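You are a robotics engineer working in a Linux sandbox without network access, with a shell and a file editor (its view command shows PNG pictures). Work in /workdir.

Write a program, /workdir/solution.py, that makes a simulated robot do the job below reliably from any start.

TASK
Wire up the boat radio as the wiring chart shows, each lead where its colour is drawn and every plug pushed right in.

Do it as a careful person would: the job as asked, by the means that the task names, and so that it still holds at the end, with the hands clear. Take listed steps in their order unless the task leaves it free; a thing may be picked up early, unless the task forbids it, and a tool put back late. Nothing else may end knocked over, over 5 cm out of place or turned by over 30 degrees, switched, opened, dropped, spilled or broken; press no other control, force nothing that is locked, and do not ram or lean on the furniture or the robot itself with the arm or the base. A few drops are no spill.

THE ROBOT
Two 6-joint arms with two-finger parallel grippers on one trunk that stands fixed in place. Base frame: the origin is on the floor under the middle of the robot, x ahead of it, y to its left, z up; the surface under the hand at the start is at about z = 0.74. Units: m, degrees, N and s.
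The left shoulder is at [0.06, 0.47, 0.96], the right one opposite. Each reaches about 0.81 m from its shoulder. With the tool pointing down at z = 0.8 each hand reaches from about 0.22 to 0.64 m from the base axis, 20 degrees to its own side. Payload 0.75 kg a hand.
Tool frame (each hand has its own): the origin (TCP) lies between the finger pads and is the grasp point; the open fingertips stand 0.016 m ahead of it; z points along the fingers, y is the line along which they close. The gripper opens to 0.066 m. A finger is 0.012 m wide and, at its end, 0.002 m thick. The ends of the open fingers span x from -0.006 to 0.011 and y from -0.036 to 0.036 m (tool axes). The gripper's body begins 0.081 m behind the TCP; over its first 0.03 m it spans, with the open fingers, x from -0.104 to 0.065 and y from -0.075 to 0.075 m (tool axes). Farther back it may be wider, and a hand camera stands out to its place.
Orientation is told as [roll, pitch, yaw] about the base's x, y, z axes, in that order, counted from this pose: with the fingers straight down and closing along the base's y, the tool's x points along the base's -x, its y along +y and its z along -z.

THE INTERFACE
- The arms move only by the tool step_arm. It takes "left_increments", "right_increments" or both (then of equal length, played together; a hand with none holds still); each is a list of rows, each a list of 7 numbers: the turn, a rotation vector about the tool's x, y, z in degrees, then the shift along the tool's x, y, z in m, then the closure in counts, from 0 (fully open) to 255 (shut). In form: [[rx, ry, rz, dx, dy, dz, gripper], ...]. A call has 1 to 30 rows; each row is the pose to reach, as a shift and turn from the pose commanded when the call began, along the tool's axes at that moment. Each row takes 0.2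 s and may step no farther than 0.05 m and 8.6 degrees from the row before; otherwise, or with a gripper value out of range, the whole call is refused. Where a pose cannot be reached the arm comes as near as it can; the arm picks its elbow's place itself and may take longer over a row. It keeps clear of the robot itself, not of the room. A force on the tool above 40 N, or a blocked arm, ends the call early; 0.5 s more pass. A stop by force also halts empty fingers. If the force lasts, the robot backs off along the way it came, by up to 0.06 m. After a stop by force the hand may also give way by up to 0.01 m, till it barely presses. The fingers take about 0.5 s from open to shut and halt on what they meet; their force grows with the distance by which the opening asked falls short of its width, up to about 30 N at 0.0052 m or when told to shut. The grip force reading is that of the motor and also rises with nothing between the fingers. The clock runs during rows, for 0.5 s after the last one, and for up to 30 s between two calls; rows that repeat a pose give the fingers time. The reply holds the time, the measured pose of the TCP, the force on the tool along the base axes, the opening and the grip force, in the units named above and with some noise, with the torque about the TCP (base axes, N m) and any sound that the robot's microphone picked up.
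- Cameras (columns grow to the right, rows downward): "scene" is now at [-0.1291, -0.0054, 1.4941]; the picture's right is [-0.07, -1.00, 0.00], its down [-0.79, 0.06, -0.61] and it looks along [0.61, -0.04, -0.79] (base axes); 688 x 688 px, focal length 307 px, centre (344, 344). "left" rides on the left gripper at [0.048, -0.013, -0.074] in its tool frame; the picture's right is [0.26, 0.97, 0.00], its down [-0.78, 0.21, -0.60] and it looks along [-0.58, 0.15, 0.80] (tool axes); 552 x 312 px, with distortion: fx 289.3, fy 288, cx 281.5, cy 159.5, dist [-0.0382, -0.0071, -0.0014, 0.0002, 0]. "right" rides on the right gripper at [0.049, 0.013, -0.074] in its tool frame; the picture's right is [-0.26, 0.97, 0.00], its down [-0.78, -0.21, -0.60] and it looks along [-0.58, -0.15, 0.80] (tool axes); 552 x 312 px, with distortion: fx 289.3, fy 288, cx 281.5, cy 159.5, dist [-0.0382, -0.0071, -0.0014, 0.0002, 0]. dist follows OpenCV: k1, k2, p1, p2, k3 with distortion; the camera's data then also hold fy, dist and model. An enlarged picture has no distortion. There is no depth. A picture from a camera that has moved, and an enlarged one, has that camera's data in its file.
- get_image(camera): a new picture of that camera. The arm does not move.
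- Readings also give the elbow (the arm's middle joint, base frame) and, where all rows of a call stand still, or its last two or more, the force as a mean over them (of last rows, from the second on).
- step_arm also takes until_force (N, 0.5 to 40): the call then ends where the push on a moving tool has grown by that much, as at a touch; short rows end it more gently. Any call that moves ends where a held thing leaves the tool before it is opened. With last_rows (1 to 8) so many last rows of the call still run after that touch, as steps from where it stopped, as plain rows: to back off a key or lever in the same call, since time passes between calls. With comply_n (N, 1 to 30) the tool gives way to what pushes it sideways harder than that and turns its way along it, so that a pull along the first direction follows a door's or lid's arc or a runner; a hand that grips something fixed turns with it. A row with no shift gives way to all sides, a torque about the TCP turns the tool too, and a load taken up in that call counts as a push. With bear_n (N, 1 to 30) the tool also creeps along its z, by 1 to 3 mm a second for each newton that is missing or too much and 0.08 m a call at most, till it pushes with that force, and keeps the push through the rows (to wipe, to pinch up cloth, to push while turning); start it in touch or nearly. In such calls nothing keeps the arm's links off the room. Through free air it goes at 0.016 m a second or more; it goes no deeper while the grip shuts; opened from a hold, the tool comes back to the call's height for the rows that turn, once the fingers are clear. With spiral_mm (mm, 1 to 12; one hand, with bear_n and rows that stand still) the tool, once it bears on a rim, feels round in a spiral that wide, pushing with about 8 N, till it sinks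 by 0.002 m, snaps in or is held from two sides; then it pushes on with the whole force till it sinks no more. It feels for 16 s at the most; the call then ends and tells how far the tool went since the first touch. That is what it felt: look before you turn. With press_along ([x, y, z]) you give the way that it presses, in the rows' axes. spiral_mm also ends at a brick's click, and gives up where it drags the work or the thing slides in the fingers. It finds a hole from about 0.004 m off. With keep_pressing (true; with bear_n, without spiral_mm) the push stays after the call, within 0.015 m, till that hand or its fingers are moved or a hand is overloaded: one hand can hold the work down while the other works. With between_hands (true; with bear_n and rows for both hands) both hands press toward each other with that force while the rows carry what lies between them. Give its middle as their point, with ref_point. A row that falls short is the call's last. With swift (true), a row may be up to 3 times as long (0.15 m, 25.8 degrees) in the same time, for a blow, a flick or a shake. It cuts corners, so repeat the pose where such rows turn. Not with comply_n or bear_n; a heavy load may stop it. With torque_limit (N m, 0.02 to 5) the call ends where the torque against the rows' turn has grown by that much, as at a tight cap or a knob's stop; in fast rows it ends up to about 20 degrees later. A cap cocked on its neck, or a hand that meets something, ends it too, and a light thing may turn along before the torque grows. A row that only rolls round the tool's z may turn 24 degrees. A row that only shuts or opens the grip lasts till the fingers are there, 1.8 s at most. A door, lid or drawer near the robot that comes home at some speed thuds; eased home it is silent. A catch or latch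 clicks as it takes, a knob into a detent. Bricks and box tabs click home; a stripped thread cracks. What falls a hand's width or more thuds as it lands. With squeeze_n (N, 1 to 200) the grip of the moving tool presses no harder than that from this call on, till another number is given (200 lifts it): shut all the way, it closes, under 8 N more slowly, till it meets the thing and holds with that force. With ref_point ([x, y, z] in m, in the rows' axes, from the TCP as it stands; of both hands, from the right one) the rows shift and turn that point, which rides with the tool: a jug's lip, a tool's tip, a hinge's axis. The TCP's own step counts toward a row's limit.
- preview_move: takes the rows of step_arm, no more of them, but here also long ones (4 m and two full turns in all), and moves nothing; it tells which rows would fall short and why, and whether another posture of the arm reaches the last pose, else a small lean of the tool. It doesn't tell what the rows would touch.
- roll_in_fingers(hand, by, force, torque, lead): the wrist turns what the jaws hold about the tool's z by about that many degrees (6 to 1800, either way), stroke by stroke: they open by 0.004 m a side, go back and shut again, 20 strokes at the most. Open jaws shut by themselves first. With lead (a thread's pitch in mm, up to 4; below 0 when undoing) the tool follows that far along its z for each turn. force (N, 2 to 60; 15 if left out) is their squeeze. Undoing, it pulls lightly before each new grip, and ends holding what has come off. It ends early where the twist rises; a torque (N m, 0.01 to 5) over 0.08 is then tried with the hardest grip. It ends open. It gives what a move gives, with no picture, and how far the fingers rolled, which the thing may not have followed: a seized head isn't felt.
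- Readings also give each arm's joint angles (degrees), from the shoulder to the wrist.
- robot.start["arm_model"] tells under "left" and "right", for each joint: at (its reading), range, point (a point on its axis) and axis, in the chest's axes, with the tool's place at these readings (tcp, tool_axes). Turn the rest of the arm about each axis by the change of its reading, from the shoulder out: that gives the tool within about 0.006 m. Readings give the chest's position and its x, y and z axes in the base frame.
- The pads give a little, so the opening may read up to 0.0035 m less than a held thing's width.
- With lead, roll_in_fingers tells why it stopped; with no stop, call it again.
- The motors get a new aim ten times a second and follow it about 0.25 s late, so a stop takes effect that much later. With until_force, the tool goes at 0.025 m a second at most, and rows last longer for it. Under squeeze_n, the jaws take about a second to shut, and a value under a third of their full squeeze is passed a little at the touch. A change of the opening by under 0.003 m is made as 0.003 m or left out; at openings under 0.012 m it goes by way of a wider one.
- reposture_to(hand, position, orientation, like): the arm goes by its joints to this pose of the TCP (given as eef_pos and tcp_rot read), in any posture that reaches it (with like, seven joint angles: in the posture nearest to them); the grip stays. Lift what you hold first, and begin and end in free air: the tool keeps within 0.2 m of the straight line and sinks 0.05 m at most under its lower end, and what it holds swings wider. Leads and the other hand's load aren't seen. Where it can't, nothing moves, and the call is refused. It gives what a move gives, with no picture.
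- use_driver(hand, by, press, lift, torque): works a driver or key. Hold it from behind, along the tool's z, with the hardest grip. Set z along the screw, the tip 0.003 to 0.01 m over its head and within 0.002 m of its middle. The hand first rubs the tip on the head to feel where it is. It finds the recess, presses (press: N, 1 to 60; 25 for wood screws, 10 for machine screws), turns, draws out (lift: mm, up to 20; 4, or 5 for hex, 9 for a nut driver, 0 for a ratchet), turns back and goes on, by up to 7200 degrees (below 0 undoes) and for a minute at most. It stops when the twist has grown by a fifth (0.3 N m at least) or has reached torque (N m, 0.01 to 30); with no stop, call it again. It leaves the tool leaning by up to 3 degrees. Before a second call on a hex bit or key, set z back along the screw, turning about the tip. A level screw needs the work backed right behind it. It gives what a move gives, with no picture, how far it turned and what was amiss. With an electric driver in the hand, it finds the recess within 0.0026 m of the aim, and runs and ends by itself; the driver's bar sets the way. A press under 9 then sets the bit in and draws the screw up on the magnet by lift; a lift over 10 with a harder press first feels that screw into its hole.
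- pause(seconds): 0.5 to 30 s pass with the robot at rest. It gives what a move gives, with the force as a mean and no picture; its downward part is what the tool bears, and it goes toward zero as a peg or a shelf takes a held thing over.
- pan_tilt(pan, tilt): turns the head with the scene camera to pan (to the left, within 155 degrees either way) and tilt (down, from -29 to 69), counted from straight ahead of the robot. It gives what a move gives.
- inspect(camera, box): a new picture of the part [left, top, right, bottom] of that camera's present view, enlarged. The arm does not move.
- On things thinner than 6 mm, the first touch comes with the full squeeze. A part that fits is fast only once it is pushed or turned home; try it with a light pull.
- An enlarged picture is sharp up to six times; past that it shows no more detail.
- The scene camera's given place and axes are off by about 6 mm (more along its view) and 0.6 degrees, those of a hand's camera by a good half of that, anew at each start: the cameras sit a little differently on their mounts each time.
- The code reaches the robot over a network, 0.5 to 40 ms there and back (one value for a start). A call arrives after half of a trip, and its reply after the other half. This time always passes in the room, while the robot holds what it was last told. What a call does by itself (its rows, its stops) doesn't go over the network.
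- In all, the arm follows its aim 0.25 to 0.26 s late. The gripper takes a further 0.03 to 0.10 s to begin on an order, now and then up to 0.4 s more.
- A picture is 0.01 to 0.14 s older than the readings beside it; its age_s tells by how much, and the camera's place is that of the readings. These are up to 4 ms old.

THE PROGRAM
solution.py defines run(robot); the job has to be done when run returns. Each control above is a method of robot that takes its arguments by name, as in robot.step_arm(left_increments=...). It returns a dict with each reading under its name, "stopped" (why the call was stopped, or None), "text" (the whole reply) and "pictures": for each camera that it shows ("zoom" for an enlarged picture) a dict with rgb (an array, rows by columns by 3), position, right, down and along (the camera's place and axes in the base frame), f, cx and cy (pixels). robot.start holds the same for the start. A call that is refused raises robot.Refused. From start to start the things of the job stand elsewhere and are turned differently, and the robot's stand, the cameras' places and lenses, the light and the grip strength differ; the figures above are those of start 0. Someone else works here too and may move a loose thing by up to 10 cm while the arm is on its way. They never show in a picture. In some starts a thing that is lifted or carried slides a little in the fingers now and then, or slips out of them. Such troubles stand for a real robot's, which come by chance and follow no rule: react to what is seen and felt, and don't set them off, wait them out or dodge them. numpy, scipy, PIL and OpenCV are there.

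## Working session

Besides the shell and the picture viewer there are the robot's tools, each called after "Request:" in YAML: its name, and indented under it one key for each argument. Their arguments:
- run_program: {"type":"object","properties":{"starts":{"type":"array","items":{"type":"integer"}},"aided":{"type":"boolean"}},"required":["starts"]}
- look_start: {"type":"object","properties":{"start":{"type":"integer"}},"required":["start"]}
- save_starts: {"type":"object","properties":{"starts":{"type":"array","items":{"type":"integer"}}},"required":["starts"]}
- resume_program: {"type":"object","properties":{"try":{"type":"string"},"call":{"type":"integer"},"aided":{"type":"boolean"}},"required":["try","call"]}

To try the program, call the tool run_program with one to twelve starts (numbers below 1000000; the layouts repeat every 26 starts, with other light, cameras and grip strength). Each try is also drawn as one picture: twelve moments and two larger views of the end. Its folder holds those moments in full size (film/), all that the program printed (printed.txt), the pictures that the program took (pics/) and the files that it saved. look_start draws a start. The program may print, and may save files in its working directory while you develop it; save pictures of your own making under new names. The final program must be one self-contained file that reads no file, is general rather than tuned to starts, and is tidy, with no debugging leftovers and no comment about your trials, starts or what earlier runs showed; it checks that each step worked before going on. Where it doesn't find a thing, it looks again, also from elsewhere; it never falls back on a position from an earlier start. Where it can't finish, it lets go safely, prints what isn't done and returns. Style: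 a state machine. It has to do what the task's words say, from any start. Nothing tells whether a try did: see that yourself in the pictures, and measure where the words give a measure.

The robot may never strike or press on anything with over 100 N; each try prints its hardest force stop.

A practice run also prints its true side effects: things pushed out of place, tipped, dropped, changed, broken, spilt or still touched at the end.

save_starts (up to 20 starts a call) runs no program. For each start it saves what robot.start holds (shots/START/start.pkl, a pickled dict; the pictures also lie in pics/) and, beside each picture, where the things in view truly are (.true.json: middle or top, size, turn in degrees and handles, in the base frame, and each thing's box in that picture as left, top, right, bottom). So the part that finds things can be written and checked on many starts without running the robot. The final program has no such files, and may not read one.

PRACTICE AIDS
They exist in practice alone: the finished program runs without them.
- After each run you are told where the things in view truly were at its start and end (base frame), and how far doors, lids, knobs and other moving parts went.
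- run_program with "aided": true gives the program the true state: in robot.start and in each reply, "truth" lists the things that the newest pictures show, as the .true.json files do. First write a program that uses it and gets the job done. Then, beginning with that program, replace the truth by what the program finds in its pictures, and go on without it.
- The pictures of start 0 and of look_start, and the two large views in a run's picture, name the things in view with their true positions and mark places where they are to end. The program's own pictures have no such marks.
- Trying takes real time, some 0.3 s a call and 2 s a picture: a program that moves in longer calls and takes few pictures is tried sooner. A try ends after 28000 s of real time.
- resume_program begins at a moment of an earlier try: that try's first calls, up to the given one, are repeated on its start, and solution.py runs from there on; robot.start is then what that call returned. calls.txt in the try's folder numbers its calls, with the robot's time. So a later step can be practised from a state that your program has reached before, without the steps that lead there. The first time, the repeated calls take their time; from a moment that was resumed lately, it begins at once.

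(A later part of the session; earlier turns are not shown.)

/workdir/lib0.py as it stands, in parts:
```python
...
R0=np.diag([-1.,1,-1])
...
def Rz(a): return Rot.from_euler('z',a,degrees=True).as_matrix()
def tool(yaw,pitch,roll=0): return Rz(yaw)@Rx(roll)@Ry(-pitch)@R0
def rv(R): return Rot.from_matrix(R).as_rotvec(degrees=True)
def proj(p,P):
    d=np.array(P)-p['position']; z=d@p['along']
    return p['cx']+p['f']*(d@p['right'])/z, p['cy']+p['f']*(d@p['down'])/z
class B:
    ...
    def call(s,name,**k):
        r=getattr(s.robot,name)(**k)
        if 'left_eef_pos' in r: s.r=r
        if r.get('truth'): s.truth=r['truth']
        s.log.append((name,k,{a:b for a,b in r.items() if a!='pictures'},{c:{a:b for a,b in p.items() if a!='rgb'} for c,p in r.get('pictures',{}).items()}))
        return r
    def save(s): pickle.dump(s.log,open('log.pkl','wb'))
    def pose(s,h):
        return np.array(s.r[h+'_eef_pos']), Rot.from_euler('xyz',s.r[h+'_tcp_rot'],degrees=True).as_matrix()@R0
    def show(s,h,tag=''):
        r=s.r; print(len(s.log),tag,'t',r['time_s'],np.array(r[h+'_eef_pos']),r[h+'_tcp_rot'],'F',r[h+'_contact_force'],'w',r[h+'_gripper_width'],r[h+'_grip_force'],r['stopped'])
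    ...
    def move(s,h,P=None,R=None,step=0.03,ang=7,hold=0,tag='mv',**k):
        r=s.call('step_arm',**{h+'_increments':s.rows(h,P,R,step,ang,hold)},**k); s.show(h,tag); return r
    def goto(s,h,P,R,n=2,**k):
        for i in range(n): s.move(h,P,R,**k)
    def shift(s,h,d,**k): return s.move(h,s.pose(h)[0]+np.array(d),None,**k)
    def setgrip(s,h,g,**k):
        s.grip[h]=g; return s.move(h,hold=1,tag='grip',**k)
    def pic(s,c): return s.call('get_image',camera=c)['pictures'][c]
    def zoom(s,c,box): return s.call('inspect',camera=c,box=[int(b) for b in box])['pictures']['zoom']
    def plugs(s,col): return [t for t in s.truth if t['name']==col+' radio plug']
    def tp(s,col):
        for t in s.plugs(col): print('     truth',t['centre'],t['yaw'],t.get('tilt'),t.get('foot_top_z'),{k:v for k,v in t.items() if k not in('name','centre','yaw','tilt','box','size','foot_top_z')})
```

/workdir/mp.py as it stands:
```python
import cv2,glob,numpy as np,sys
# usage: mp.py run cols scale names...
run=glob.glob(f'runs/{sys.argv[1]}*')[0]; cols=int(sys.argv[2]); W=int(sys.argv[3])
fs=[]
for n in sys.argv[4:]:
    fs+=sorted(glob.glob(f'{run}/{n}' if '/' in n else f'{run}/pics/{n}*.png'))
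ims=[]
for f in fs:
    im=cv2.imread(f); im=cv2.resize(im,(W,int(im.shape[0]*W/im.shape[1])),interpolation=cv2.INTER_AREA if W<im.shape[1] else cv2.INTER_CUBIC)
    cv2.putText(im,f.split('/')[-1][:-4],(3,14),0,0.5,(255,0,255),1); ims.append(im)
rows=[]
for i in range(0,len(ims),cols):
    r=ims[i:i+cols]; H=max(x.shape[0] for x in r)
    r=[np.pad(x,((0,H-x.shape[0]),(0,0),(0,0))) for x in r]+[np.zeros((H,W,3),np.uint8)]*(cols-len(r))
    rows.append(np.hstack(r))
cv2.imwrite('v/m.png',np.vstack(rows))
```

View /workdir/v/m.png

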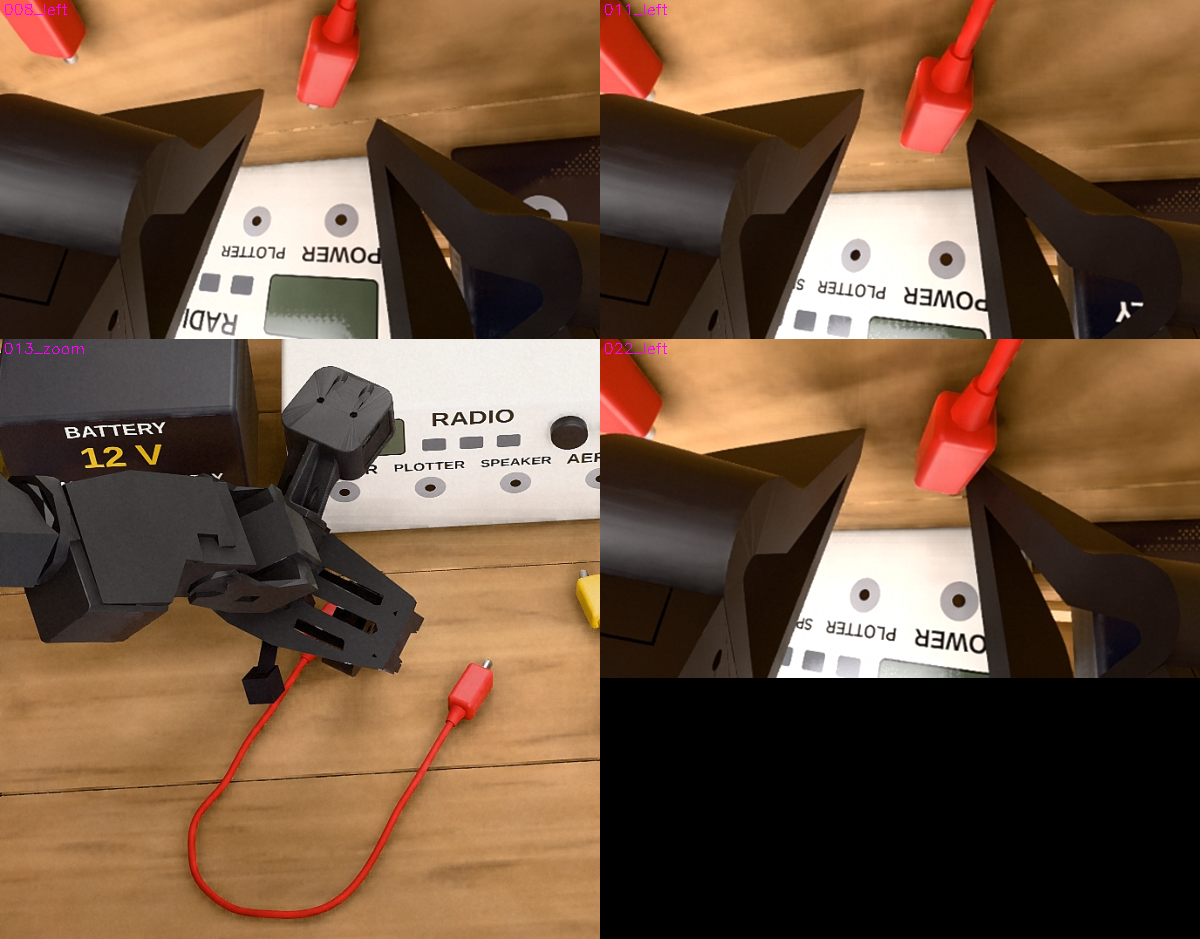

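```bash
cd /workdir; cat > exp.py <<'E'
def run(robot):
    b=B(robot)
    b.move('right',[0.33,-0.5,1.03],tool(0,0),step=0.045)
    h='left'
    t=b.plugs('red')[0]; c=np.array(t['centre']); yaw=t['yaw']+90
    R=tool(yaw,30)
    c=c+Rz(yaw)@[-0.006,0.005,0]
    b.grip[h]=110
    b.goto(h,c+[0,0,0.06],R)
    b.goto(h,c+[0,0,0.014],R)
    b.pic(h)
    b.setgrip(h,255)
    b.pic(h); b.tp('red')
    b.shift(h,[0,0,0.04])
    b.pic(h); b.tp('red')
    R=tool(0,30)
    b.goto(h,[0.46,0.105,0.785],R,n=3)
    b.pic(h); b.tp('red')
    b.goto(h,[0.48,0.105,0.785],R,n=2)
    b.pic(h); b.tp('red')
    b.zoom(h,[200,50,400,250])
    sc=b.pic('scene'); u,v=proj(sc,[0.48,0.105,0.785]); b.zoom('scene',[u-58,v-58,u+58,v+58])
    b.save()
E
cat lib0.py exp.py > solution.py
```

```text
(no output)
```

Request:
run_program:
  starts: [0]
  aided: true

```text
start 0: the program ran to its end; ended at 14 s after 20 calls; force stops 0; side effects: rs red lead a is still touched; picture: runs/005_start0/film.png
truly, at the start (base frame, m): yellow radio lead middle [0.356, -0.187, 0.751]; yellow radio plug middle [0.45, -0.119, 0.748], turned -76.0 degrees; yellow radio plug middle [0.473, -0.212, 0.748], turned -76.0 degrees; red radio lead middle [0.321, 0.059, 0.743]; red radio plug middle [0.44, 0.043, 0.748], turned -122.0 degrees; red radio plug middle [0.39, -0.039, 0.748], turned -122.0 degrees; green radio lead middle [0.363, 0.349, 0.743]; green radio plug middle [0.481, 0.373, 0.748], turned -102.0 degrees; green radio plug middle [0.461, 0.279, 0.748], turned -102.0 degrees; white radio lead middle [0.365, -0.393, 0.743]; white radio plug middle [0.485, -0.392, 0.748], turned -113.0 degrees; white radio plug middle [0.448, -0.48, 0.748], turned -113.0 degrees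; blue radio lead middle [0.261, -0.165, 0.743]; blue radio plug middle [0.375, -0.128, 0.748], turned -96.0 degrees; blue radio plug middle [0.365, -0.224, 0.748], turned -96.0 degrees
truly, at the end (base frame, m): yellow radio lead middle [0.356, -0.187, 0.751]; yellow radio plug middle [0.45, -0.119, 0.748], turned -76.0 degrees; yellow radio plug middle [0.473, -0.212, 0.748], turned -76.0 degrees; red radio lead middle [0.344, 0.074, 0.75]; red radio plug middle [0.488, 0.102, 0.775], turned -92.0 degrees; red radio plug middle [0.39, -0.039, 0.748], turned -122.0 degrees; green radio lead middle [0.363, 0.349, 0.743]; green radio plug middle [0.481, 0.373, 0.748], turned -102.0 degrees; green radio plug middle [0.461, 0.279, 0.748], turned -102.0 degrees; white radio lead middle [0.365, -0.393, 0.743]; white radio plug middle [0.485, -0.392, 0.748], turned -113.0 degrees; white radio plug middle [0.448, -0.48, 0.748], turned -113.0 degrees; blue radio lead middle [0.261, -0.165, 0.743]; blue radio plug middle [0.375, -0.128, 0.748], turned -96.0 degrees; blue radio plug middle [0.365, -0.224, 0.748], turned -96.0 degrees; wiring chart middle [0.829, -0.014, 0.948], turned -92.0 degrees
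1 mv t 2.2 [ 0.3289 -0.4993  1.0307] [0.7, -0.1, -0.3] F [2.1, -0.1, 3.1] w 0.0661 0.1 None
2 mv t 4.3 [0.438  0.0473 0.8155] [-0.6, -30.4, -31.6] F [1.3, -1.8, 2.1] w 0.0381 0.0 None
3 mv t 5.1 [0.4387 0.0494 0.808 ] [0.4, -30.3, -32.3] F [0.8, -0.5, 1.3] w 0.0381 0.0 None
4 mv t 6.0 [0.4364 0.0515 0.7628] [-0.2, -29.7, -32.0] F [0.9, -1.4, 1.8] w 0.0381 0.0 None
5 mv t 6.9 [0.4376 0.0517 0.7608] [0.1, -30.2, -32.1] F [0.1, -0.4, 2.8] w 0.0381 0.0 None
7 grip t 8.1 [0.4377 0.0519 0.7604] [0.0, -30.1, -32.0] F [-0.9, -0.3, 5.4] w 0.015 29.7 None
     truth [0.442, 0.045, 0.748] -124.0 90 [0.74, 0.757] {}
     truth [0.39, -0.039, 0.748] -122.0 90 [0.74, 0.756] {}
9 mv t 9.1 [0.4349 0.0552 0.7813] [0.8, -28.5, -32.5] F [1.4, -2.3, -4.9] w 0.015 30.2 None
     truth [0.439, 0.05, 0.769] -124.0 88 [0.76, 0.778] {}
     truth [0.39, -0.039, 0.748] -122.0 90 [0.74, 0.756] {}
11 mv t 10.7 [0.4576 0.1067 0.7891] [-0.2, -29.8, 0.3] F [-0.6, 2.3, -2.1] w 0.015 30.2 None
12 mv t 11.4 [0.4619 0.1019 0.7948] [-1.1, -30.5, 0.7] F [-4.5, 5.2, 1.4] w 0.015 29.9 None
13 mv t 12.2 [0.4613 0.1041 0.7866] [-0.1, -30.2, 0.2] F [-3.9, 3.6, 1.3] w 0.015 30.1 None
     truth [0.469, 0.101, 0.777] -92.0 91 [0.768, 0.786] {}
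     truth [0.39, -0.039, 0.748] -122.0 90 [0.74, 0.756] {}
15 mv t 12.9 [0.4799 0.1071 0.784 ] [0.1, -30.2, 0.2] F [-4.7, 6.0, 1.6] w 0.015 30.1 None
16 mv t 13.7 [0.4808 0.105  0.7848] [0.3, -29.8, -0.3] F [-5.6, 7.0, 1.4] w 0.015 30.0 None
     truth [0.488, 0.102, 0.775] -92.0 91 [0.766, 0.784] {}
     truth [0.39, -0.039, 0.748] -122.0 90 [0.74, 0.756] {}
```

```bash
cd /workdir; python3 mp.py 005 3 552 '00[1-9]' '0[1-9]?_left' '0[1-9]?_zoom'
```

```text
(no output)
```

View /workdir/v/m.png

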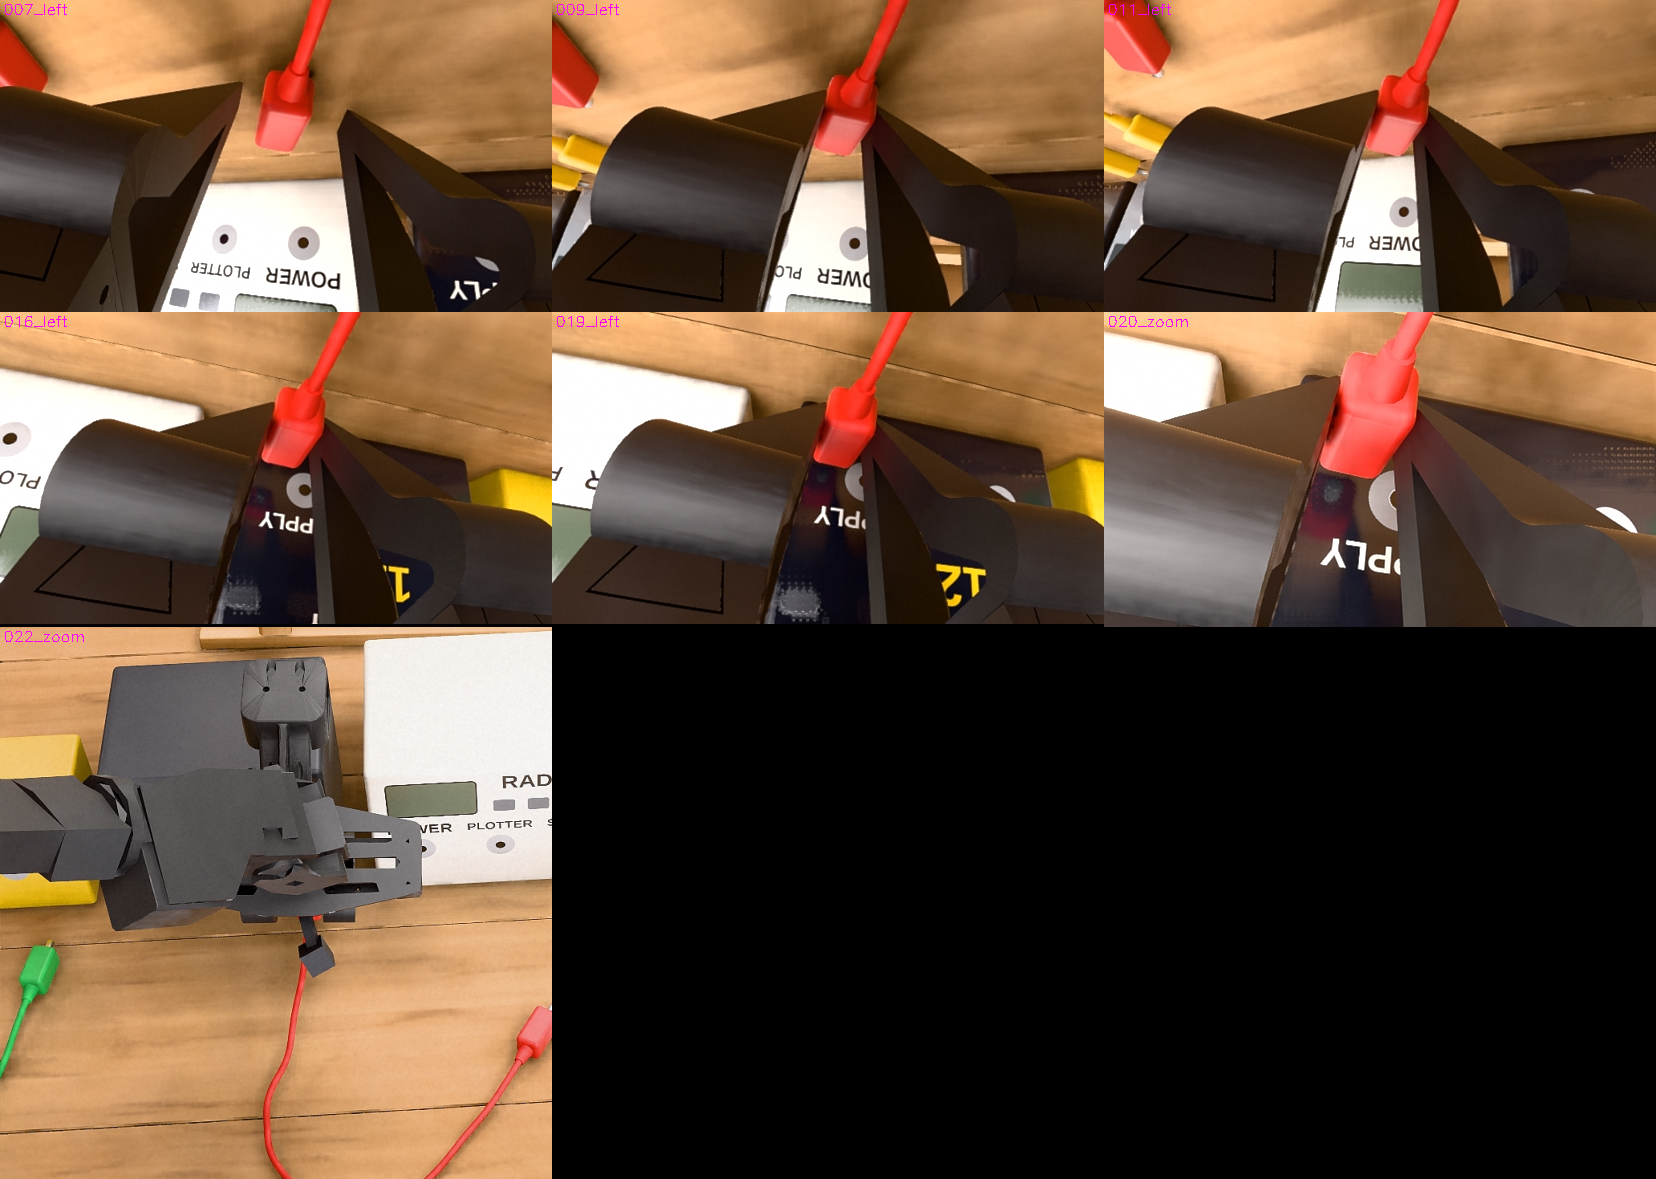

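```bash
cd /workdir; cat > kin.py <<'E'
class Kin:
    """Nominal arm geometry; joints: waist, shoulder, elbow, forearm, wrist, hand."""
    def __init__(s,model,chest):
        k=[0,1,3,4,5,6]
        s.at=np.array(model['at'])[k]; s.rng=np.array(model['range'])[k]
        s.pt=np.array(model['point'])[k]+chest; s.ax=np.array(model['axis'])[k]; s.ax/=np.linalg.norm(s.ax,axis=1)[:,None]
        s.p0=np.array(model['tcp'])+chest; s.R0=Rot.from_matrix(np.array(model['tool_axes']).T).as_matrix()
    def fk(s,q,jac=False):
        R=np.eye(3); t=np.zeros(3); A=[];P=[]
        for i in range(6):
            A.append(R@s.ax[i]); P.append(R@s.pt[i]+t)
            Ri=cv2.Rodrigues(s.ax[i]*np.radians(q[i]-s.at[i]))[0]
            t=t+R@(s.pt[i]-Ri@s.pt[i]); R=R@Ri
        p=R@s.p0+t; R=R@s.R0
        if jac:
            A=np.array(A);P=np.array(P)
            return p,R,np.vstack([np.cross(A,p-P).T,A.T])
        return p,R
    def ik(s,p,R,q):
        q=np.array(q,float)
        for i in range(60):
            pp,RR,J=s.fk(q,True)
            e=np.r_[p-pp,cv2.Rodrigues(R@RR.T)[0].ravel()]
            if np.abs(e).max()<1e-6: break
            d=np.degrees(np.linalg.solve(J.T@J+1e-6*np.eye(6),J.T@e)); q+=d*min(1,15/np.abs(d).max())
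        return q
def joints(r,h): return np.array(r[h+'_joint angles'])[[0,1,3,4,5,6]]
E
cat > exp.py <<'E'
def run(robot):
    b=B(robot)
    h='left'
    K=Kin(robot.start['arm_model'][h],np.array(robot.start['chest position']))
    cp,cR=b.pose(h)
    data=[]
    def cmd(P,R,step=0.03,hold=0,tag=''):
        nonlocal cp,cR
        d=cR.T@(P-cp); w=rv(cR.T@R)
        n=int(max(1,np.ceil(max(np.linalg.norm(d)/step,np.linalg.norm(w)/7))))
        b.call('step_arm',left_increments=[[*map(float,w*min(1,(i+1)/n)),*map(float,d*min(1,(i+1)/n)),0] for i in range(n+hold)])
        cp,cR=P.copy(),R.copy()
        q=joints(b.r,h); qc=K.ik(cp,cR,q); p,Rm=b.pose(h); qm=K.ik(p,Rm,q)
        data.append((tag,qc,q,qm,b.r[h+'_contact_force'],b.r[h+'_ft_torque']))
        print(tag,(qc-qm).round(2),'dp',((cp-p)*1000).round(1),'F',b.r[h+'_contact_force'],b.r[h+'_ft_torque'],b.r['stopped'] or '')
        return qc
    cmd(cp,cR,tag='null')
    q0=cmd(np.array([0.40,0.15,0.86]),tool(0,30),tag='go')
    print(q0)
    cmd(cp,cR,hold=5,tag='wait')
    for j in range(6):
        for a in (3,3.3,2.8,2.3,1.8,1.3,0.8,0):
            q=q0.copy(); q[j]+=a
            cmd(*K.fk(q),tag=f'j{j} {a}')
    pickle.dump(data,open('id.pkl','wb'))
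    b.save()
E
cat lib0.py kin.py exp.py > solution.py
```

```text
(no output)
```

Request:
run_program:
  starts: [0]

```text
start 0: the program ran to its end; ended at 41 s after 51 calls; force stops 0; side effects: none; picture: runs/006_start0/film.png
truly, at the start (base frame, m): yellow radio lead middle [0.356, -0.187, 0.751]; yellow radio plug middle [0.45, -0.119, 0.748], turned -76.0 degrees; yellow radio plug middle [0.473, -0.212, 0.748], turned -76.0 degrees; red radio lead middle [0.321, 0.059, 0.743]; red radio plug middle [0.44, 0.043, 0.748], turned -122.0 degrees; red radio plug middle [0.39, -0.039, 0.748], turned -122.0 degrees; green radio lead middle [0.363, 0.349, 0.743]; green radio plug middle [0.481, 0.373, 0.748], turned -102.0 degrees; green radio plug middle [0.461, 0.279, 0.748], turned -102.0 degrees; white radio lead middle [0.365, -0.393, 0.743]; white radio plug middle [0.485, -0.392, 0.748], turned -113.0 degrees; white radio plug middle [0.448, -0.48, 0.748], turned -113.0 degrees; blue radio lead middle [0.261, -0.165, 0.743]; blue radio plug middle [0.375, -0.128, 0.748], turned -96.0 degrees; blue radio plug middle [0.365, -0.224, 0.748], turned -96.0 degrees
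truly, at the end (base frame, m): yellow radio lead middle [0.356, -0.187, 0.751]; yellow radio plug middle [0.45, -0.119, 0.748], turned -76.0 degrees; yellow radio plug middle [0.473, -0.212, 0.748], turned -76.0 degrees; red radio lead middle [0.321, 0.059, 0.743]; red radio plug middle [0.44, 0.043, 0.748], turned -122.0 degrees; red radio plug middle [0.39, -0.039, 0.748], turned -122.0 degrees; green radio lead middle [0.363, 0.349, 0.743]; green radio plug middle [0.481, 0.373, 0.748], turned -102.0 degrees; green radio plug middle [0.461, 0.279, 0.748], turned -102.0 degrees; white radio lead middle [0.365, -0.393, 0.743]; white radio plug middle [0.485, -0.392, 0.748], turned -113.0 degrees; white radio plug middle [0.448, -0.48, 0.748], turned -113.0 degrees; blue radio lead middle [0.261, -0.165, 0.743]; blue radio plug middle [0.375, -0.128, 0.748], turned -96.0 degrees; blue radio plug middle [0.365, -0.224, 0.748], turned -96.0 degrees
 -0.3   0.23] dp [ 1.5 -3.   5.3] F [0.1, 0.9, -3.2] [-0.04, -0.07, -0.09] 
j3 3.3 [ 0.04 -0.49 -0.22  0.07 -0.22  0.21] dp [ 1.2 -2.8  5. ] F [0.0, 0.0, -3.3] [0.01, -0.06, -0.01] 
j3 2.8 [ 0.04 -0.47 -0.17 -0.47 -0.27  0.27] dp [ 2.  -2.5  5.2] F [0.4, -0.4, -2.7] [0.09, -0.01, 0.0] 
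j3 2.3 [ 0.03 -0.49 -0.17 -0.07 -0.08 -0.08] dp [ 1.2 -2.   4.8] F [0.8, 0.2, -3.2] [-0.14, 0.03, 0.0] 
j3 1.8 [ 0.01 -0.49 -0.13 -0.43 -0.16 -0.1 ] dp [ 1.9 -1.8  5.1] F [-0.3, 0.7, -1.8] [-0.19, 0.04, 0.0] 
j3 1.3 [-0.01 -0.46 -0.16 -0.61 -0.14 -0.01] dp [ 2.4 -1.7  5.2] F [0.2, 0.3, -2.6] [-0.11, 0.06, -0.01] 
j3 0.8 [-0.02 -0.49 -0.12  0.12 -0.05 -0.43] dp [ 0.9 -1.4  4.4] F [1.3, -2.3, -1.0] [0.1, 0.06, 0.09] 
j3 0 [ 0.   -0.47 -0.12 -0.23 -0.07 -0.32] dp [ 1.4 -1.4  4.6] F [1.1, -1.3, -0.9] [0.06, 0.08, 0.11] 
j4 3 [ 0.02 -0.48 -0.12 -0.21  0.42  0.04] dp [1.  0.1 4.5] F [1.7, -1.7, -2.9] [-0.11, -0.06, -0.09] 
j4 3.3 [ 0.03 -0.41 -0.16 -0.18  0.51  0.04] dp [0.9 0.3 4.2] F [4.3, -4.0, -2.6] [-0.05, -0.03, -0.01] 
j4 2.8 [ 0.02 -0.39 -0.18 -0.16 -0.1   0.02] dp [ 1.3 -1.9  4.1] F [0.0, -0.3, -2.4] [-0.06, -0.07, -0.1] 
j4 2.3 [ 0.07 -0.4  -0.14 -0.11 -0.23  0.11] dp [ 0.9 -2.5  4. ] F [1.4, -1.1, -1.8] [0.1, 0.07, 0.11] 
j4 1.8 [ 0.03 -0.36 -0.17 -0.    0.01 -0.09] dp [ 0.9 -1.5  3.7] F [1.9, -2.9, -2.0] [0.12, 0.05, 0.09] 
j4 1.3 [ 0.03 -0.36 -0.13 -0.02 -0.52 -0.06] dp [ 1.  -3.1  3.7] F [-0.6, -0.4, -3.0] [0.03, 0.0, 0.06] 
j4 0.8 [ 0.06 -0.33 -0.18  0.09 -0.17 -0.14] dp [ 0.6 -2.3  3.5] F [2.6, -3.0, -2.7] [0.15, 0.05, 0.06] 
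j4 0 [-0.   -0.32 -0.15 -0.29 -0.21  0.04] dp [ 1.6 -1.8  3.7] F [1.4, -2.9, -1.6] [0.11, 0.05, 0.07] 
j5 3 [ 0.04 -0.33 -0.11 -0.2   0.02  0.58] dp [ 0.9 -1.1  3.4] F [0.4, -1.8, -1.0] [-0.11, -0.1, -0.11] 
j5 3.3 [ 0.05 -0.29 -0.18 -0.33  0.15  0.62] dp [ 1.3 -1.   3.6] F [0.2, 0.6, -3.0] [-0.06, -0.06, -0.09] 
j5 2.8 [ 0.01 -0.31 -0.14  0.14  0.04 -0.43] dp [ 0.5 -1.1  3. ] F [1.9, -1.8, -1.9] [-0.08, 0.03, -0.04] 
j5 2.3 [ 0.03 -0.29 -0.12 -0.07  0.06 -0.13] dp [ 0.7 -1.   3. ] F [1.5, -0.6, -1.1] [0.03, -0.04, -0.02] 
j5 1.8 [ 0.05 -0.3  -0.06 -0.44 -0.    0.39] dp [ 1.1 -0.9  3.2] F [0.0, -0.3, -0.9] [0.06, -0.02, -0.02] 
j5 1.3 [ 0.05 -0.3  -0.11  0.21  0.13 -0.37] dp [ 0.  -0.9  2.7] F [-0.4, -1.6, -1.9] [-0.05, -0.03, -0.05] 
j5 0.8 [ 0.07 -0.28 -0.1  -0.11 -0.01 -0.07] dp [ 0.5 -1.3  2.9] F [1.1, -1.9, -1.1] [0.01, -0.03, 0.01] 
j5 0 [ 0.04 -0.27 -0.12 -0.27  0.02 -0.17] dp [ 1.  -1.1  3.1] F [-0.8, 0.1, -2.3] [-0.03, -0.04, -0.09]
```

```bash
cd /workdir; head -14 runs/006*/printed.txt
```

```text
null [-0.03 -0.02  0.01  0.08  0.07 -0.03] dp [-0.2  0.2  0.1] F [1.6, -1.9, 2.2] [0.09, 0.11, -0.03] 
go [-0.27  0.29  0.85 -0.75 -0.62  0.11] dp [-0.2  4.4 -5.8] F [0.8, -1.9, 2.9] [0.06, 0.03, 0.07] 
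[ 53.0997  21.2425 106.846  -38.7789  39.6094  80.8094]
wait [-0.23  0.23  0.81 -0.52 -0.54  0.18] dp [-0.7  4.  -5.3] F [0.7, -2.0, 3.1] [0.09, 0.1, 0.05] 
j0 3 [ 0.    0.2   0.56 -0.23 -0.06 -0.2 ] dp [-1.7  3.  -4.3] F [1.1, -1.0, 2.5] [0.09, 0.04, 0.13] 
j0 3.3 [ 0.17  0.16  0.61 -0.23 -0.08 -0.06] dp [-2.8  2.3 -4.2] F [0.8, -0.4, 1.3] [-0.16, 0.01, -0.05] 
j0 2.8 [-0.16  0.23  0.43 -0.    0.06 -0.05] dp [-0.7  3.7 -4.1] F [0.3, -0.6, 2.1] [-0.06, 0.06, -0.01] 
j0 2.3 [-0.25  0.23  0.33 -0.05 -0.02 -0.13] dp [ 0.2  3.4 -3.5] F [0.6, -2.5, 2.5] [0.13, 0.02, 0.11] 
j0 1.8 [-0.14  0.2   0.23  0.06  0.04 -0.17] dp [-0.3  2.4 -2.9] F [1.2, -3.6, 0.2] [0.04, 0.04, 0.02] 
j0 1.3 [-0.08  0.2   0.27 -0.28 -0.05  0.24] dp [-0.1  2.1 -2.7] F [-0.1, 1.1, 0.3] [-0.08, -0.06, -0.1] 
j0 0.8 [-0.11  0.2   0.2  -0.36 -0.06  0.34] dp [ 0.4  1.8 -2.2] F [0.1, 0.6, 0.6] [-0.05, -0.06, -0.1] 
j0 0 [-0.25  0.2   0.19  0.14 -0.13 -0.26] dp [ 0.3  2.2 -2.7] F [0.5, -1.3, 0.1] [-0.01, -0.05, -0.02] 
j1 3 [-0.09  0.86  0.23 -0.33 -0.16  0.31] dp [-0.7  2.7 -7.5] F [-0.7, -0.8, 2.2] [0.1, -0.03, -0.01] 
j1 3.3 [-0.03  0.77  0.1  -0.1   0.25 -0.02] dp [-1.1  2.9 -6.5] F [-0.1, -0.6, 2.5] [0.09, 0.06, 0.13] 
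```

```bash
cd /workdir; sed -n 12,29p runs/006*/printed.txt | cut -c1-130; python3 - <<'E'
import pickle,numpy as np
np.set_printoptions(precision=2,suppress=True,linewidth=200)
d=pickle.load(open('runs/006_start0/id.pkl','rb'))
e=np.array([x[2]-x[3] for x in d]); print(e.mean(0),e.std(0))
L=pickle.load(open('runs/006_start0/log.pkl','rb'))
print([l[2]['time_s'] for l in L][:12])
print(L[2][2]['text'])
E
```

```text
j0 0 [-0.25  0.2   0.19  0.14 -0.13 -0.26] dp [ 0.3  2.2 -2.7] F [0.5, -1.3, 0.1] [-0.01, -0.05, -0.02] 
j1 3 [-0.09  0.86  0.23 -0.33 -0.16  0.31] dp [-0.7  2.7 -7.5] F [-0.7, -0.8, 2.2] [0.1, -0.03, -0.01] 
j1 3.3 [-0.03  0.77  0.1  -0.1   0.25 -0.02] dp [-1.1  2.9 -6.5] F [-0.1, -0.6, 2.5] [0.09, 0.06, 0.13] 
j1 2.8 [-0.01  0.28  0.09 -0.34 -0.02  0.28] dp [ 0.   1.  -2.3] F [-0.9, 0.7, 0.3] [-0.12, -0.08, -0.09] 
j1 2.3 [ 0.01 -0.2   0.05 -0.33  0.    0.28] dp [0.7 0.  1.7] F [-0.7, -2.4, -1.1] [0.0, -0.01, -0.01] 
j1 1.8 [-0.01 -0.76  0.13 -0.07  0.12 -0.11] dp [ 0.6 -0.1  5.5] F [4.4, -6.4, -3.9] [0.05, 0.08, 0.14] 
j1 1.3 [ 0.04 -1.01  0.12 -0.16  0.16  0.09] dp [ 0.8 -0.6  7.6] F [2.6, -3.4, -2.6] [-0.07, -0.03, -0.03] 
j1 0.8 [-0.   -1.02  0.02 -0.27 -0.19  0.38] dp [ 1.7 -2.   8.4] F [1.1, -1.4, -4.5] [-0.1, -0.05, -0.07] 
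j1 0 [ 0.   -0.85  0.09 -0.38 -0.01  0.17] dp [ 1.3 -0.7  6.8] F [1.6, -2.4, -2.9] [-0.14, 0.06, -0.03] 
j2 3 [ 0.02 -0.69  0.64 -0.33 -0.23  0.15] dp [-1.   1.4  2.6] F [3.4, -5.1, -3.3] [-0.07, -0.03, -0.05] 
j2 3.3 [-0.02 -0.66  0.53 -0.12 -0.31 -0.27] dp [-0.8  0.8  2.7] F [4.1, -5.8, -2.0] [0.1, 0.06, 0.13] 
j2 2.8 [-0.01 -0.62 -0.05 -0.34 -0.42  0.25] dp [ 1.9 -2.5  5.4] F [-0.2, -0.1, -3.7] [-0.04, 0.02, -0.02] 
j2 2.3 [ 0.03 -0.63 -0.43 -0.21 -0.1   0.13] dp [ 2.7 -3.7  7.2] F [0.1, -0.1, -2.6] [0.13, 0.08, 0.1] 
j2 1.8 [-0.01 -0.6  -0.36 -0.02 -0.11 -0.19] dp [ 2.3 -3.1  6.5] F [-0.1, 1.9, -3.1] [-0.11, 0.03, 0.0] 
j2 1.3 [ 0.   -0.58 -0.49 -0.05 -0.27 -0.35] dp [ 2.8 -4.3  7.1] F [-0.3, 0.8, -3.3] [0.03, 0.04, 0.1] 
j2 0.8 [-0.04 -0.59 -0.38  0.03 -0.35 -0.32] dp [ 2.5 -3.8  6.6] F [-1.0, 0.3, -2.1] [0.13, 0.02, 0.08] 
j2 0 [ 0.02 -0.57 -0.58 -0.17  0.04  0.31] dp [ 3.  -3.7  7.7] F [-1.0, -0.9, -3.6] [0.14, 0.0, 0.03] 
j3 3 [ 0.03 -0.52 -0.21 -0.04 -0.3   0.23] dp [ 1.5 -3.   5.3] F [0.1, 0.9, -3.2] [-0.04, -0.07, -0.09] 
[ 0.01 -0.03  0.04 -0.01 -0.    0.02] [0.03 0.03 0.04 0.07 0.05 0.07]
[0.8, 2.5, 4.3, 5.0, 5.8, 6.5, 7.3, 8.0, 8.8, 9.5, 10.5, 11.2]
time_s: 4.3
left_eef_pos: [0.4007, 0.146, 0.8653]
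left_tcp_rot: [-0.6, -30.2, 0.5]
left_contact_force: [0.7, -2.0, 3.1]
left_mean force: [0.47, -1.37, 2.76]
left_ft_torque: [0.09, 0.1, 0.05]
left_gripper_width: 0.0661
left_grip_force: 0.0
left_joint angles: [53.4, 21.0, 0.0, 106.1, -38.3, 40.1, 80.7]
left_elbow: [0.157, 0.3389, 1.2189]
right_eef_pos: [0.3127, -0.1637, 1.0871]
right_tcp_rot: [-0.4, 0.6, 0.3]
right_contact_force: [0.5, -0.6, -0.1]
right_mean force: [-0.49, -0.25, -0.27]
right_ft_torque: [0.0, 0.0, -0.02]
right_gripper_width: 0.0661
right_grip_force: 0.0
right_joint angles: [50.4, 8.3, 0.0, 74.4, 0.2, 98.0, 50.1]
right_elbow: [0.1252, -0.391, 1.2479]
left joints allow a turn about the tool's z of: [250.0, -90.0]
chest position: [-0.0001, 0.0001, 0.9601]
chest axes: [[1.0, 0.0, 0.0], [0.0, 1.0, 0.0], [0.0, 0.0, 1.0]]
head pan, tilt: [-4.0, 52.6]
```

```bash
cd /workdir; cat > idk.py <<'E'
exec(open('lib0.py').read()); exec(open('kin.py').read())
import glob,sys
st=pickle.load(open('shots/0/start.pkl','rb'))
h='left';K=Kin(st['arm_model'][h],np.array(st['chest position']))
def pose(r): return np.array(r[h+'_eef_pos']), Rot.from_euler('xyz',r[h+'_tcp_rot'],degrees=True).as_matrix()@R0
X=[];Y=[]
for run in ['004','005','006']:
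    L=pickle.load(open(glob.glob(f'runs/{run}*/log.pkl')[0],'rb'))
    cp,cR=pose(st)
    for name,k,r,_ in L:
        if name!='step_arm' or 'left_increments' not in k: continue
        row=np.array(k['left_increments'][-1]); cp=cp+cR@row[3:6]; cR=cR@Rot.from_rotvec(row[:3],degrees=True).as_matrix()
        q=joints(r,h); qm=K.ik(*pose(r),q); qc=K.ik(cp,cR,q)
        J=K.fk(qm,True)[2]; tau=-J.T@np.r_[r[h+'_contact_force'],r[h+'_ft_torque']]
        X.append(qc-qm);Y.append(tau)
        if run!='006': print((qc-qm).round(2),tau.round(2),(1000*(cp-pose(r)[0])).round(1))
X=np.radians(X);Y=np.array(Y)
for j in range(6):
    a=np.polyfit(X[:,j],Y[:,j],1); print(j,a,np.std(Y[:,j]-np.polyval(a,X[:,j])))
E
python3 idk.py
```

```text
[-0.14  0.31  0.87 -0.51 -0.92  0.01] [-0.09  1.39  1.36  0.04  0.46 -0.03] [-0.5  3.  -6.9]
[-0.19  0.27  0.88 -0.06 -0.45  0.02] [ 0.16  0.87  0.76  0.03  0.15 -0.03] [-1.4  4.4 -7.4]
[-0.13  0.69  0.13  0.2  -0.05 -0.57] [ 0.    1.44  1.12  0.03  0.25 -0.04] [-1.   2.9 -7.6]
[-0.06  0.72 -0.57  0.3   0.21 -0.53] [-0.27  0.4  -1.02 -0.12 -0.49 -0.01] [ 0.7 -0.2 -4.4]
[-0.02  0.85 -0.78 -0.46 -0.47  0.45] [ 0.37 -0.15 -2.15 -0.1  -1.24 -0.01] [ 2.4 -2.8 -3.3]
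[ 0.02  0.68 -0.61 -0.4  -0.1   0.26] [ 0.6   0.22 -1.39 -0.04 -0.92 -0.02] [ 1.3 -1.5 -3.1]
[-0.01  0.7  -0.65 -0.17 -0.02  0.01] [ 0.39  0.45 -1.44 -0.12 -0.96 -0.07] [ 1.4 -1.3 -3.3]
[-0.03  0.93 -0.47 -0.34 -0.34  0.32] [ 0.26  2.39 -1.24 -0.11 -1.11 -0.03] [ 0.7 -0.6 -6.1]
[-0.07  1.13 -0.37 -0.31 -0.34  0.48] [ 0.1   3.62 -1.16 -0.09 -1.22  0.02] [ 0.1  0.8 -8.7]
[-0.05  1.45 -0.35 -0.69 -0.39  0.99] [-0.21  6.04 -0.5  -0.08 -1.19  0.03] [ -0.5   1.7 -11.9]
[-0.11  1.65 -0.2  -0.5  -0.5   0.83] [ 0.22  7.36 -0.09 -0.02 -1.21  0.03] [ -1.3   3.  -14.7]
[-0.09  1.94 -0.21 -0.52 -0.45  1.08] [ 0.08  7.78 -0.82 -0.14 -1.61  0.01] [ -2.1   3.8 -17.6]
[-0.14  2.22 -0.15 -0.31 -0.54  0.9 ] [-0.49  9.11 -0.53 -0.16 -1.55  0.04] [ -2.8   5.  -20.7]
[-0.09  0.54  0.55 -0.71 -0.43  0.43] [-0.1   1.44  1.42  0.05  0.49 -0.03] [-1.   3.4 -7.6]
[-0.2   0.34  0.82  0.16 -0.44 -0.18] [ 0.19  0.77  0.65  0.02  0.14 -0.04] [-2.1  4.5 -7.5]
[-0.09  0.67  0.52 -1.03 -0.53  1.02] [-0.05  1.25  1.1  -0.01  0.31 -0.08] [-1.5  3.9 -8.3]
[-0.04  0.68  0.1  -0.12 -0.02  0.24] [-0.07  1.56  0.93  0.08  0.16  0.01] [-1.5  2.6 -7.1]
[ 0.02  0.63  0.14 -0.47 -0.04  0.53] [-0.44  2.88  1.48  0.02  0.33 -0.04] [-1.6  2.4 -6.7]
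[-0.02 -1.49  0.37 -0.04  0.08  0.22] [-0.37 -2.15 -0.47 -0.02  0.25  0.07] [ 1.4 -1.3 12.4]
[-0.04 -0.57 -0.4  -0.37 -0.02  0.24] [ 0.7  -1.39 -1.3  -0.21 -0.39 -0.07] [ 3.6 -2.9  7.8]
[-0.05  0.41 -0.21 -0.74 -0.1   0.38] [ 0.41 -0.29 -1.94 -0.31 -1.02 -0.04] [ 1.8  0.2 -2. ]
[-0.06  0.4   0.12 -0.69 -0.31  0.29] [ 0.09 -0.18 -1.48 -0.34 -0.79 -0.1 ] [ 0.5  1.1 -3.5]
[-0.01  0.47 -0.38  0.06 -0.11 -0.6 ] [ 0.7  -0.36 -2.13 -0.19 -1.17  0.04] [ 0.7 -1.  -2.5]
[ 0.08  0.28  0.03 -0.39 -0.45  0.17] [ 0.82 -0.66 -2.61 -0.26 -1.4   0.  ] [-0.2 -1.  -2.3]
0 [30.6953 -0.0569] 0.3597355314260302
1 [151.6438   0.2179] 1.0165400977345491
2 [117.0132  -0.0418] 0.7384572200468987
3 [ 2.5174 -0.0372] 0.1385473493739235
4 [52.0045  0.1218] 0.591493839533209
5 [ 1.8193 -0.0124] 0.04108323494504619
```

```bash
cd /workdir; cat runs/005*/calls.txt | tail -3; cat > exp.py <<'E'
def run(robot):
    b=B(robot,grip={'left':255,'right':0})
    h='left'
    R=tool(2,30)
    b.goto(h,[0.478,0.119,0.785],R,n=3)
    b.pic(h); b.tp('red')
    b.zoom(h,[200,50,400,250])
    for i in range(5):
        b.shift(h,[0.005,0,0])
        b.pic(h); b.tp('red')
    for i in range(8):
        d=b.pose(h)[1].T@[0.005,0,0]
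        b.call('step_arm',left_increments=[[0,0,0,*d,255]]*3); b.show(h); print(b.r['text'][b.r['text'].find('head pan'):][28:], b.r['left_joint angles'])
        b.pic(h); b.tp('red')
    b.save()
E
cat lib0.py kin.py exp.py > solution.py
```

```text
18 13.8 s inspect
19 13.8 s get_image
20 13.9 s inspect
```

Request:
resume_program:
  try: "runs/005_start0"
  call: 20
  aided: true

```text
start 0: the program ran to its end; ended at 30 s after 31 calls; force stops 1, the hardest at 40 N; side effects: rs red lead a is still touched; picture: runs/007_start0/film.png
truly, at the start (base frame, m): yellow radio lead middle [0.356, -0.187, 0.751]; yellow radio plug middle [0.45, -0.119, 0.748], turned -76.0 degrees; yellow radio plug middle [0.473, -0.212, 0.748], turned -76.0 degrees; red radio lead middle [0.321, 0.059, 0.743]; red radio plug middle [0.44, 0.043, 0.748], turned -122.0 degrees; red radio plug middle [0.39, -0.039, 0.748], turned -122.0 degrees; green radio lead middle [0.363, 0.349, 0.743]; green radio plug middle [0.481, 0.373, 0.748], turned -102.0 degrees; green radio plug middle [0.461, 0.279, 0.748], turned -102.0 degrees; white radio lead middle [0.365, -0.393, 0.743]; white radio plug middle [0.485, -0.392, 0.748], turned -113.0 degrees; white radio plug middle [0.448, -0.48, 0.748], turned -113.0 degrees; blue radio lead middle [0.261, -0.165, 0.743]; blue radio plug middle [0.375, -0.128, 0.748], turned -96.0 degrees; blue radio plug middle [0.365, -0.224, 0.748], turned -96.0 degrees
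truly, at the end (base frame, m): yellow radio lead middle [0.356, -0.187, 0.751]; yellow radio plug middle [0.45, -0.119, 0.748], turned -76.0 degrees; yellow radio plug middle [0.473, -0.212, 0.748], turned -76.0 degrees; red radio lead middle [0.351, 0.072, 0.749]; red radio plug middle [0.494, 0.084, 0.771], turned -92.0 degrees; red radio plug middle [0.39, -0.039, 0.748], turned -123.0 degrees; green radio lead middle [0.363, 0.349, 0.743]; green radio plug middle [0.481, 0.373, 0.748], turned -102.0 degrees; green radio plug middle [0.461, 0.279, 0.748], turned -102.0 degrees; white radio lead middle [0.365, -0.393, 0.743]; white radio plug middle [0.485, -0.392, 0.748], turned -113.0 degrees; white radio plug middle [0.448, -0.48, 0.748], turned -113.0 degrees; blue radio lead middle [0.261, -0.165, 0.743]; blue radio plug middle [0.375, -0.128, 0.748], turned -96.0 degrees; blue radio plug middle [0.365, -0.224, 0.748], turned -96.0 degrees; wiring chart middle [0.829, -0.014, 0.948], turned -92.0 degrees
5, 0.109, 0.782] -90.0 91 [0.774, 0.791] {}
     truth [0.39, -0.039, 0.748] -122.0 90 [0.74, 0.756] {}
16  t 21.5 [0.4882 0.1078 0.79  ] [-0.3, -29.2, 1.4] F [-19.0, 10.3, 2.9] w 0.015 30.1 None
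 [47.7, 42.9, 0.0, 82.8, -35.0, 39.5, 73.5]
     truth [0.495, 0.105, 0.78] -90.0 90 [0.772, 0.789] {}
     truth [0.39, -0.039, 0.748] -122.0 90 [0.74, 0.756] {}
18  t 22.7 [0.4883 0.1041 0.7889] [-0.2, -28.9, 1.0] F [-22.0, 11.8, 3.6] w 0.015 30.2 None
 [47.9, 43.5, 0.0, 81.7, -34.2, 40.0, 72.5]
     truth [0.495, 0.101, 0.779] -91.0 90 [0.771, 0.787] {}
     truth [0.39, -0.039, 0.748] -122.0 90 [0.74, 0.756] {}
20  t 23.9 [0.4883 0.1004 0.7875] [-0.1, -28.6, 0.8] F [-24.5, 13.0, 5.0] w 0.015 30.2 None
 [48.0, 44.1, 0.0, 80.6, -33.5, 40.6, 71.7]
     truth [0.495, 0.098, 0.777] -91.0 90 [0.769, 0.786] {}
     truth [0.39, -0.039, 0.748] -122.0 90 [0.74, 0.756] {}
22  t 25.1 [0.4888 0.0972 0.7857] [0.0, -28.3, 0.4] F [-27.4, 15.1, 4.9] w 0.015 29.6 None
 [48.2, 44.8, 0.0, 79.6, -32.8, 40.9, 70.8]
     truth [0.495, 0.094, 0.776] -91.0 89 [0.767, 0.784] {}
     truth [0.39, -0.039, 0.748] -122.0 90 [0.74, 0.756] {}
24  t 26.3 [0.4892 0.0947 0.7848] [0.1, -28.0, 0.1] F [-30.2, 14.8, 4.7] w 0.015 30.3 None
 [48.2, 45.3, 0.0, 78.7, -32.1, 41.3, 70.0]
     truth [0.495, 0.092, 0.775] -91.0 89 [0.766, 0.783] {}
     truth [0.39, -0.039, 0.748] -122.0 90 [0.74, 0.756] {}
26  t 27.5 [0.4893 0.0913 0.7835] [0.1, -27.6, -0.2] F [-33.2, 16.3, 5.0] w 0.015 30.2 None
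 [48.3, 45.8, 0.0, 77.7, -31.2, 41.8, 69.0]
     truth [0.495, 0.089, 0.773] -91.0 89 [0.765, 0.782] {}
     truth [0.39, -0.039, 0.748] -122.0 90 [0.74, 0.756] {}
28  t 28.7 [0.4897 0.0885 0.7818] [0.3, -27.3, -0.6] F [-35.2, 15.8, 6.1] w 0.015 30.1 None
 [48.4, 46.5, 0.0, 76.6, -30.6, 42.3, 68.1]
     truth [0.495, 0.086, 0.772] -91.0 89 [0.763, 0.781] {}
     truth [0.39, -0.039, 0.748] -122.0 90 [0.74, 0.756] {}
30  t 29.6 [0.4909 0.0859 0.7813] [0.1, -27.4, -0.8] F [3.5, -3.2, -1.8] w 0.015 30.8 stopped in row 2 (left hand): the force on the tool passed its limit at 40 N (the readings are from after the stop); the commanded pose is now the measured one

stops so far: 1, the hardest at 40 N
stopped in row 2 (left hand): the force on the tool passed its limit at 40 N (the readings are from after the stop); the commanded pose is now the measured one [48.5, 46.9, 0.0, 76.1, -30.5, 42.1, 67.9]
     truth [0.494, 0.083, 0.771] -92.0 89 [0.762, 0.779] {}
     truth [0.39, -0.039, 0.748] -123.0 90 [0.74, 0.756] {}
```

```bash
cd /workdir; ls runs; grep -v '0.39, -0.039' runs/007*/printed.txt | head -24; python3 mp.py 007 3 552 '00[4-9]' '01[0-5]' 031
```

```text
002_start1
003_start0
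004_start0
005_start0
006_start0
007_start0
1 mv t 14.8 [0.4768 0.1181 0.7731] [0.6, -29.2, 1.2] F [5.7, -8.5, -4.2] w 0.015 30.2 None
2 mv t 15.5 [0.4785 0.119  0.7846] [0.0, -30.2, 2.2] F [6.2, -7.1, -4.4] w 0.015 29.8 None
3 mv t 16.3 [0.4778 0.1197 0.7851] [0.2, -30.2, 2.1] F [5.4, -7.1, -3.9] w 0.015 30.5 None
     truth [0.486, 0.117, 0.775] -90.0 91 [0.766, 0.784] {}
6 mv t 17.1 [0.4791 0.1215 0.7852] [0.3, -30.1, 1.9] F [-0.2, -1.4, -3.0] w 0.015 30.4 None
     truth [0.487, 0.119, 0.775] -90.0 91 [0.766, 0.784] {}
8 mv t 17.9 [0.4851 0.1206 0.7896] [-0.1, -30.2, 2.1] F [-3.8, 4.0, -1.4] w 0.015 29.9 None
     truth [0.493, 0.118, 0.78] -90.0 91 [0.771, 0.789] {}
10 mv t 18.7 [0.4877 0.118  0.7934] [-0.5, -30.2, 2.2] F [-9.2, 6.7, 1.0] w 0.015 30.6 None
     truth [0.495, 0.115, 0.784] -90.0 91 [0.775, 0.792] {}
12 mv t 19.5 [0.4877 0.115  0.7929] [-0.5, -29.9, 2.1] F [-12.4, 8.3, 2.8] w 0.015 30.4 None
     truth [0.495, 0.112, 0.783] -90.0 91 [0.774, 0.792] {}
14 mv t 20.3 [0.488  0.1116 0.7919] [-0.3, -29.6, 1.7] F [-16.0, 10.7, 3.1] w 0.015 30.1 None
     truth [0.495, 0.109, 0.782] -90.0 91 [0.774, 0.791] {}
16  t 21.5 [0.4882 0.1078 0.79  ] [-0.3, -29.2, 1.4] F [-19.0, 10.3, 2.9] w 0.015 30.1 None
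 [47.7, 42.9, 0.0, 82.8, -35.0, 39.5, 73.5]
     truth [0.495, 0.105, 0.78] -90.0 90 [0.772, 0.789] {}
18  t 22.7 [0.4883 0.1041 0.7889] [-0.2, -28.9, 1.0] F [-22.0, 11.8, 3.6] w 0.015 30.2 None
 [47.9, 43.5, 0.0, 81.7, -34.2, 40.0, 72.5]
     truth [0.495, 0.101, 0.779] -91.0 90 [0.771, 0.787] {}
20  t 23.9 [0.4883 0.1004 0.7875] [-0.1, -28.6, 0.8] F [-24.5, 13.0, 5.0] w 0.015 30.2 None
 [48.0, 44.1, 0.0, 80.6, -33.5, 40.6, 71.7]
     truth [0.495, 0.098, 0.777] -91.0 90 [0.769, 0.786] {}
22  t 25.1 [0.4888 0.0972 0.7857] [0.0, -28.3, 0.4] F [-27.4, 15.1, 4.9] w 0.015 29.6 None
```

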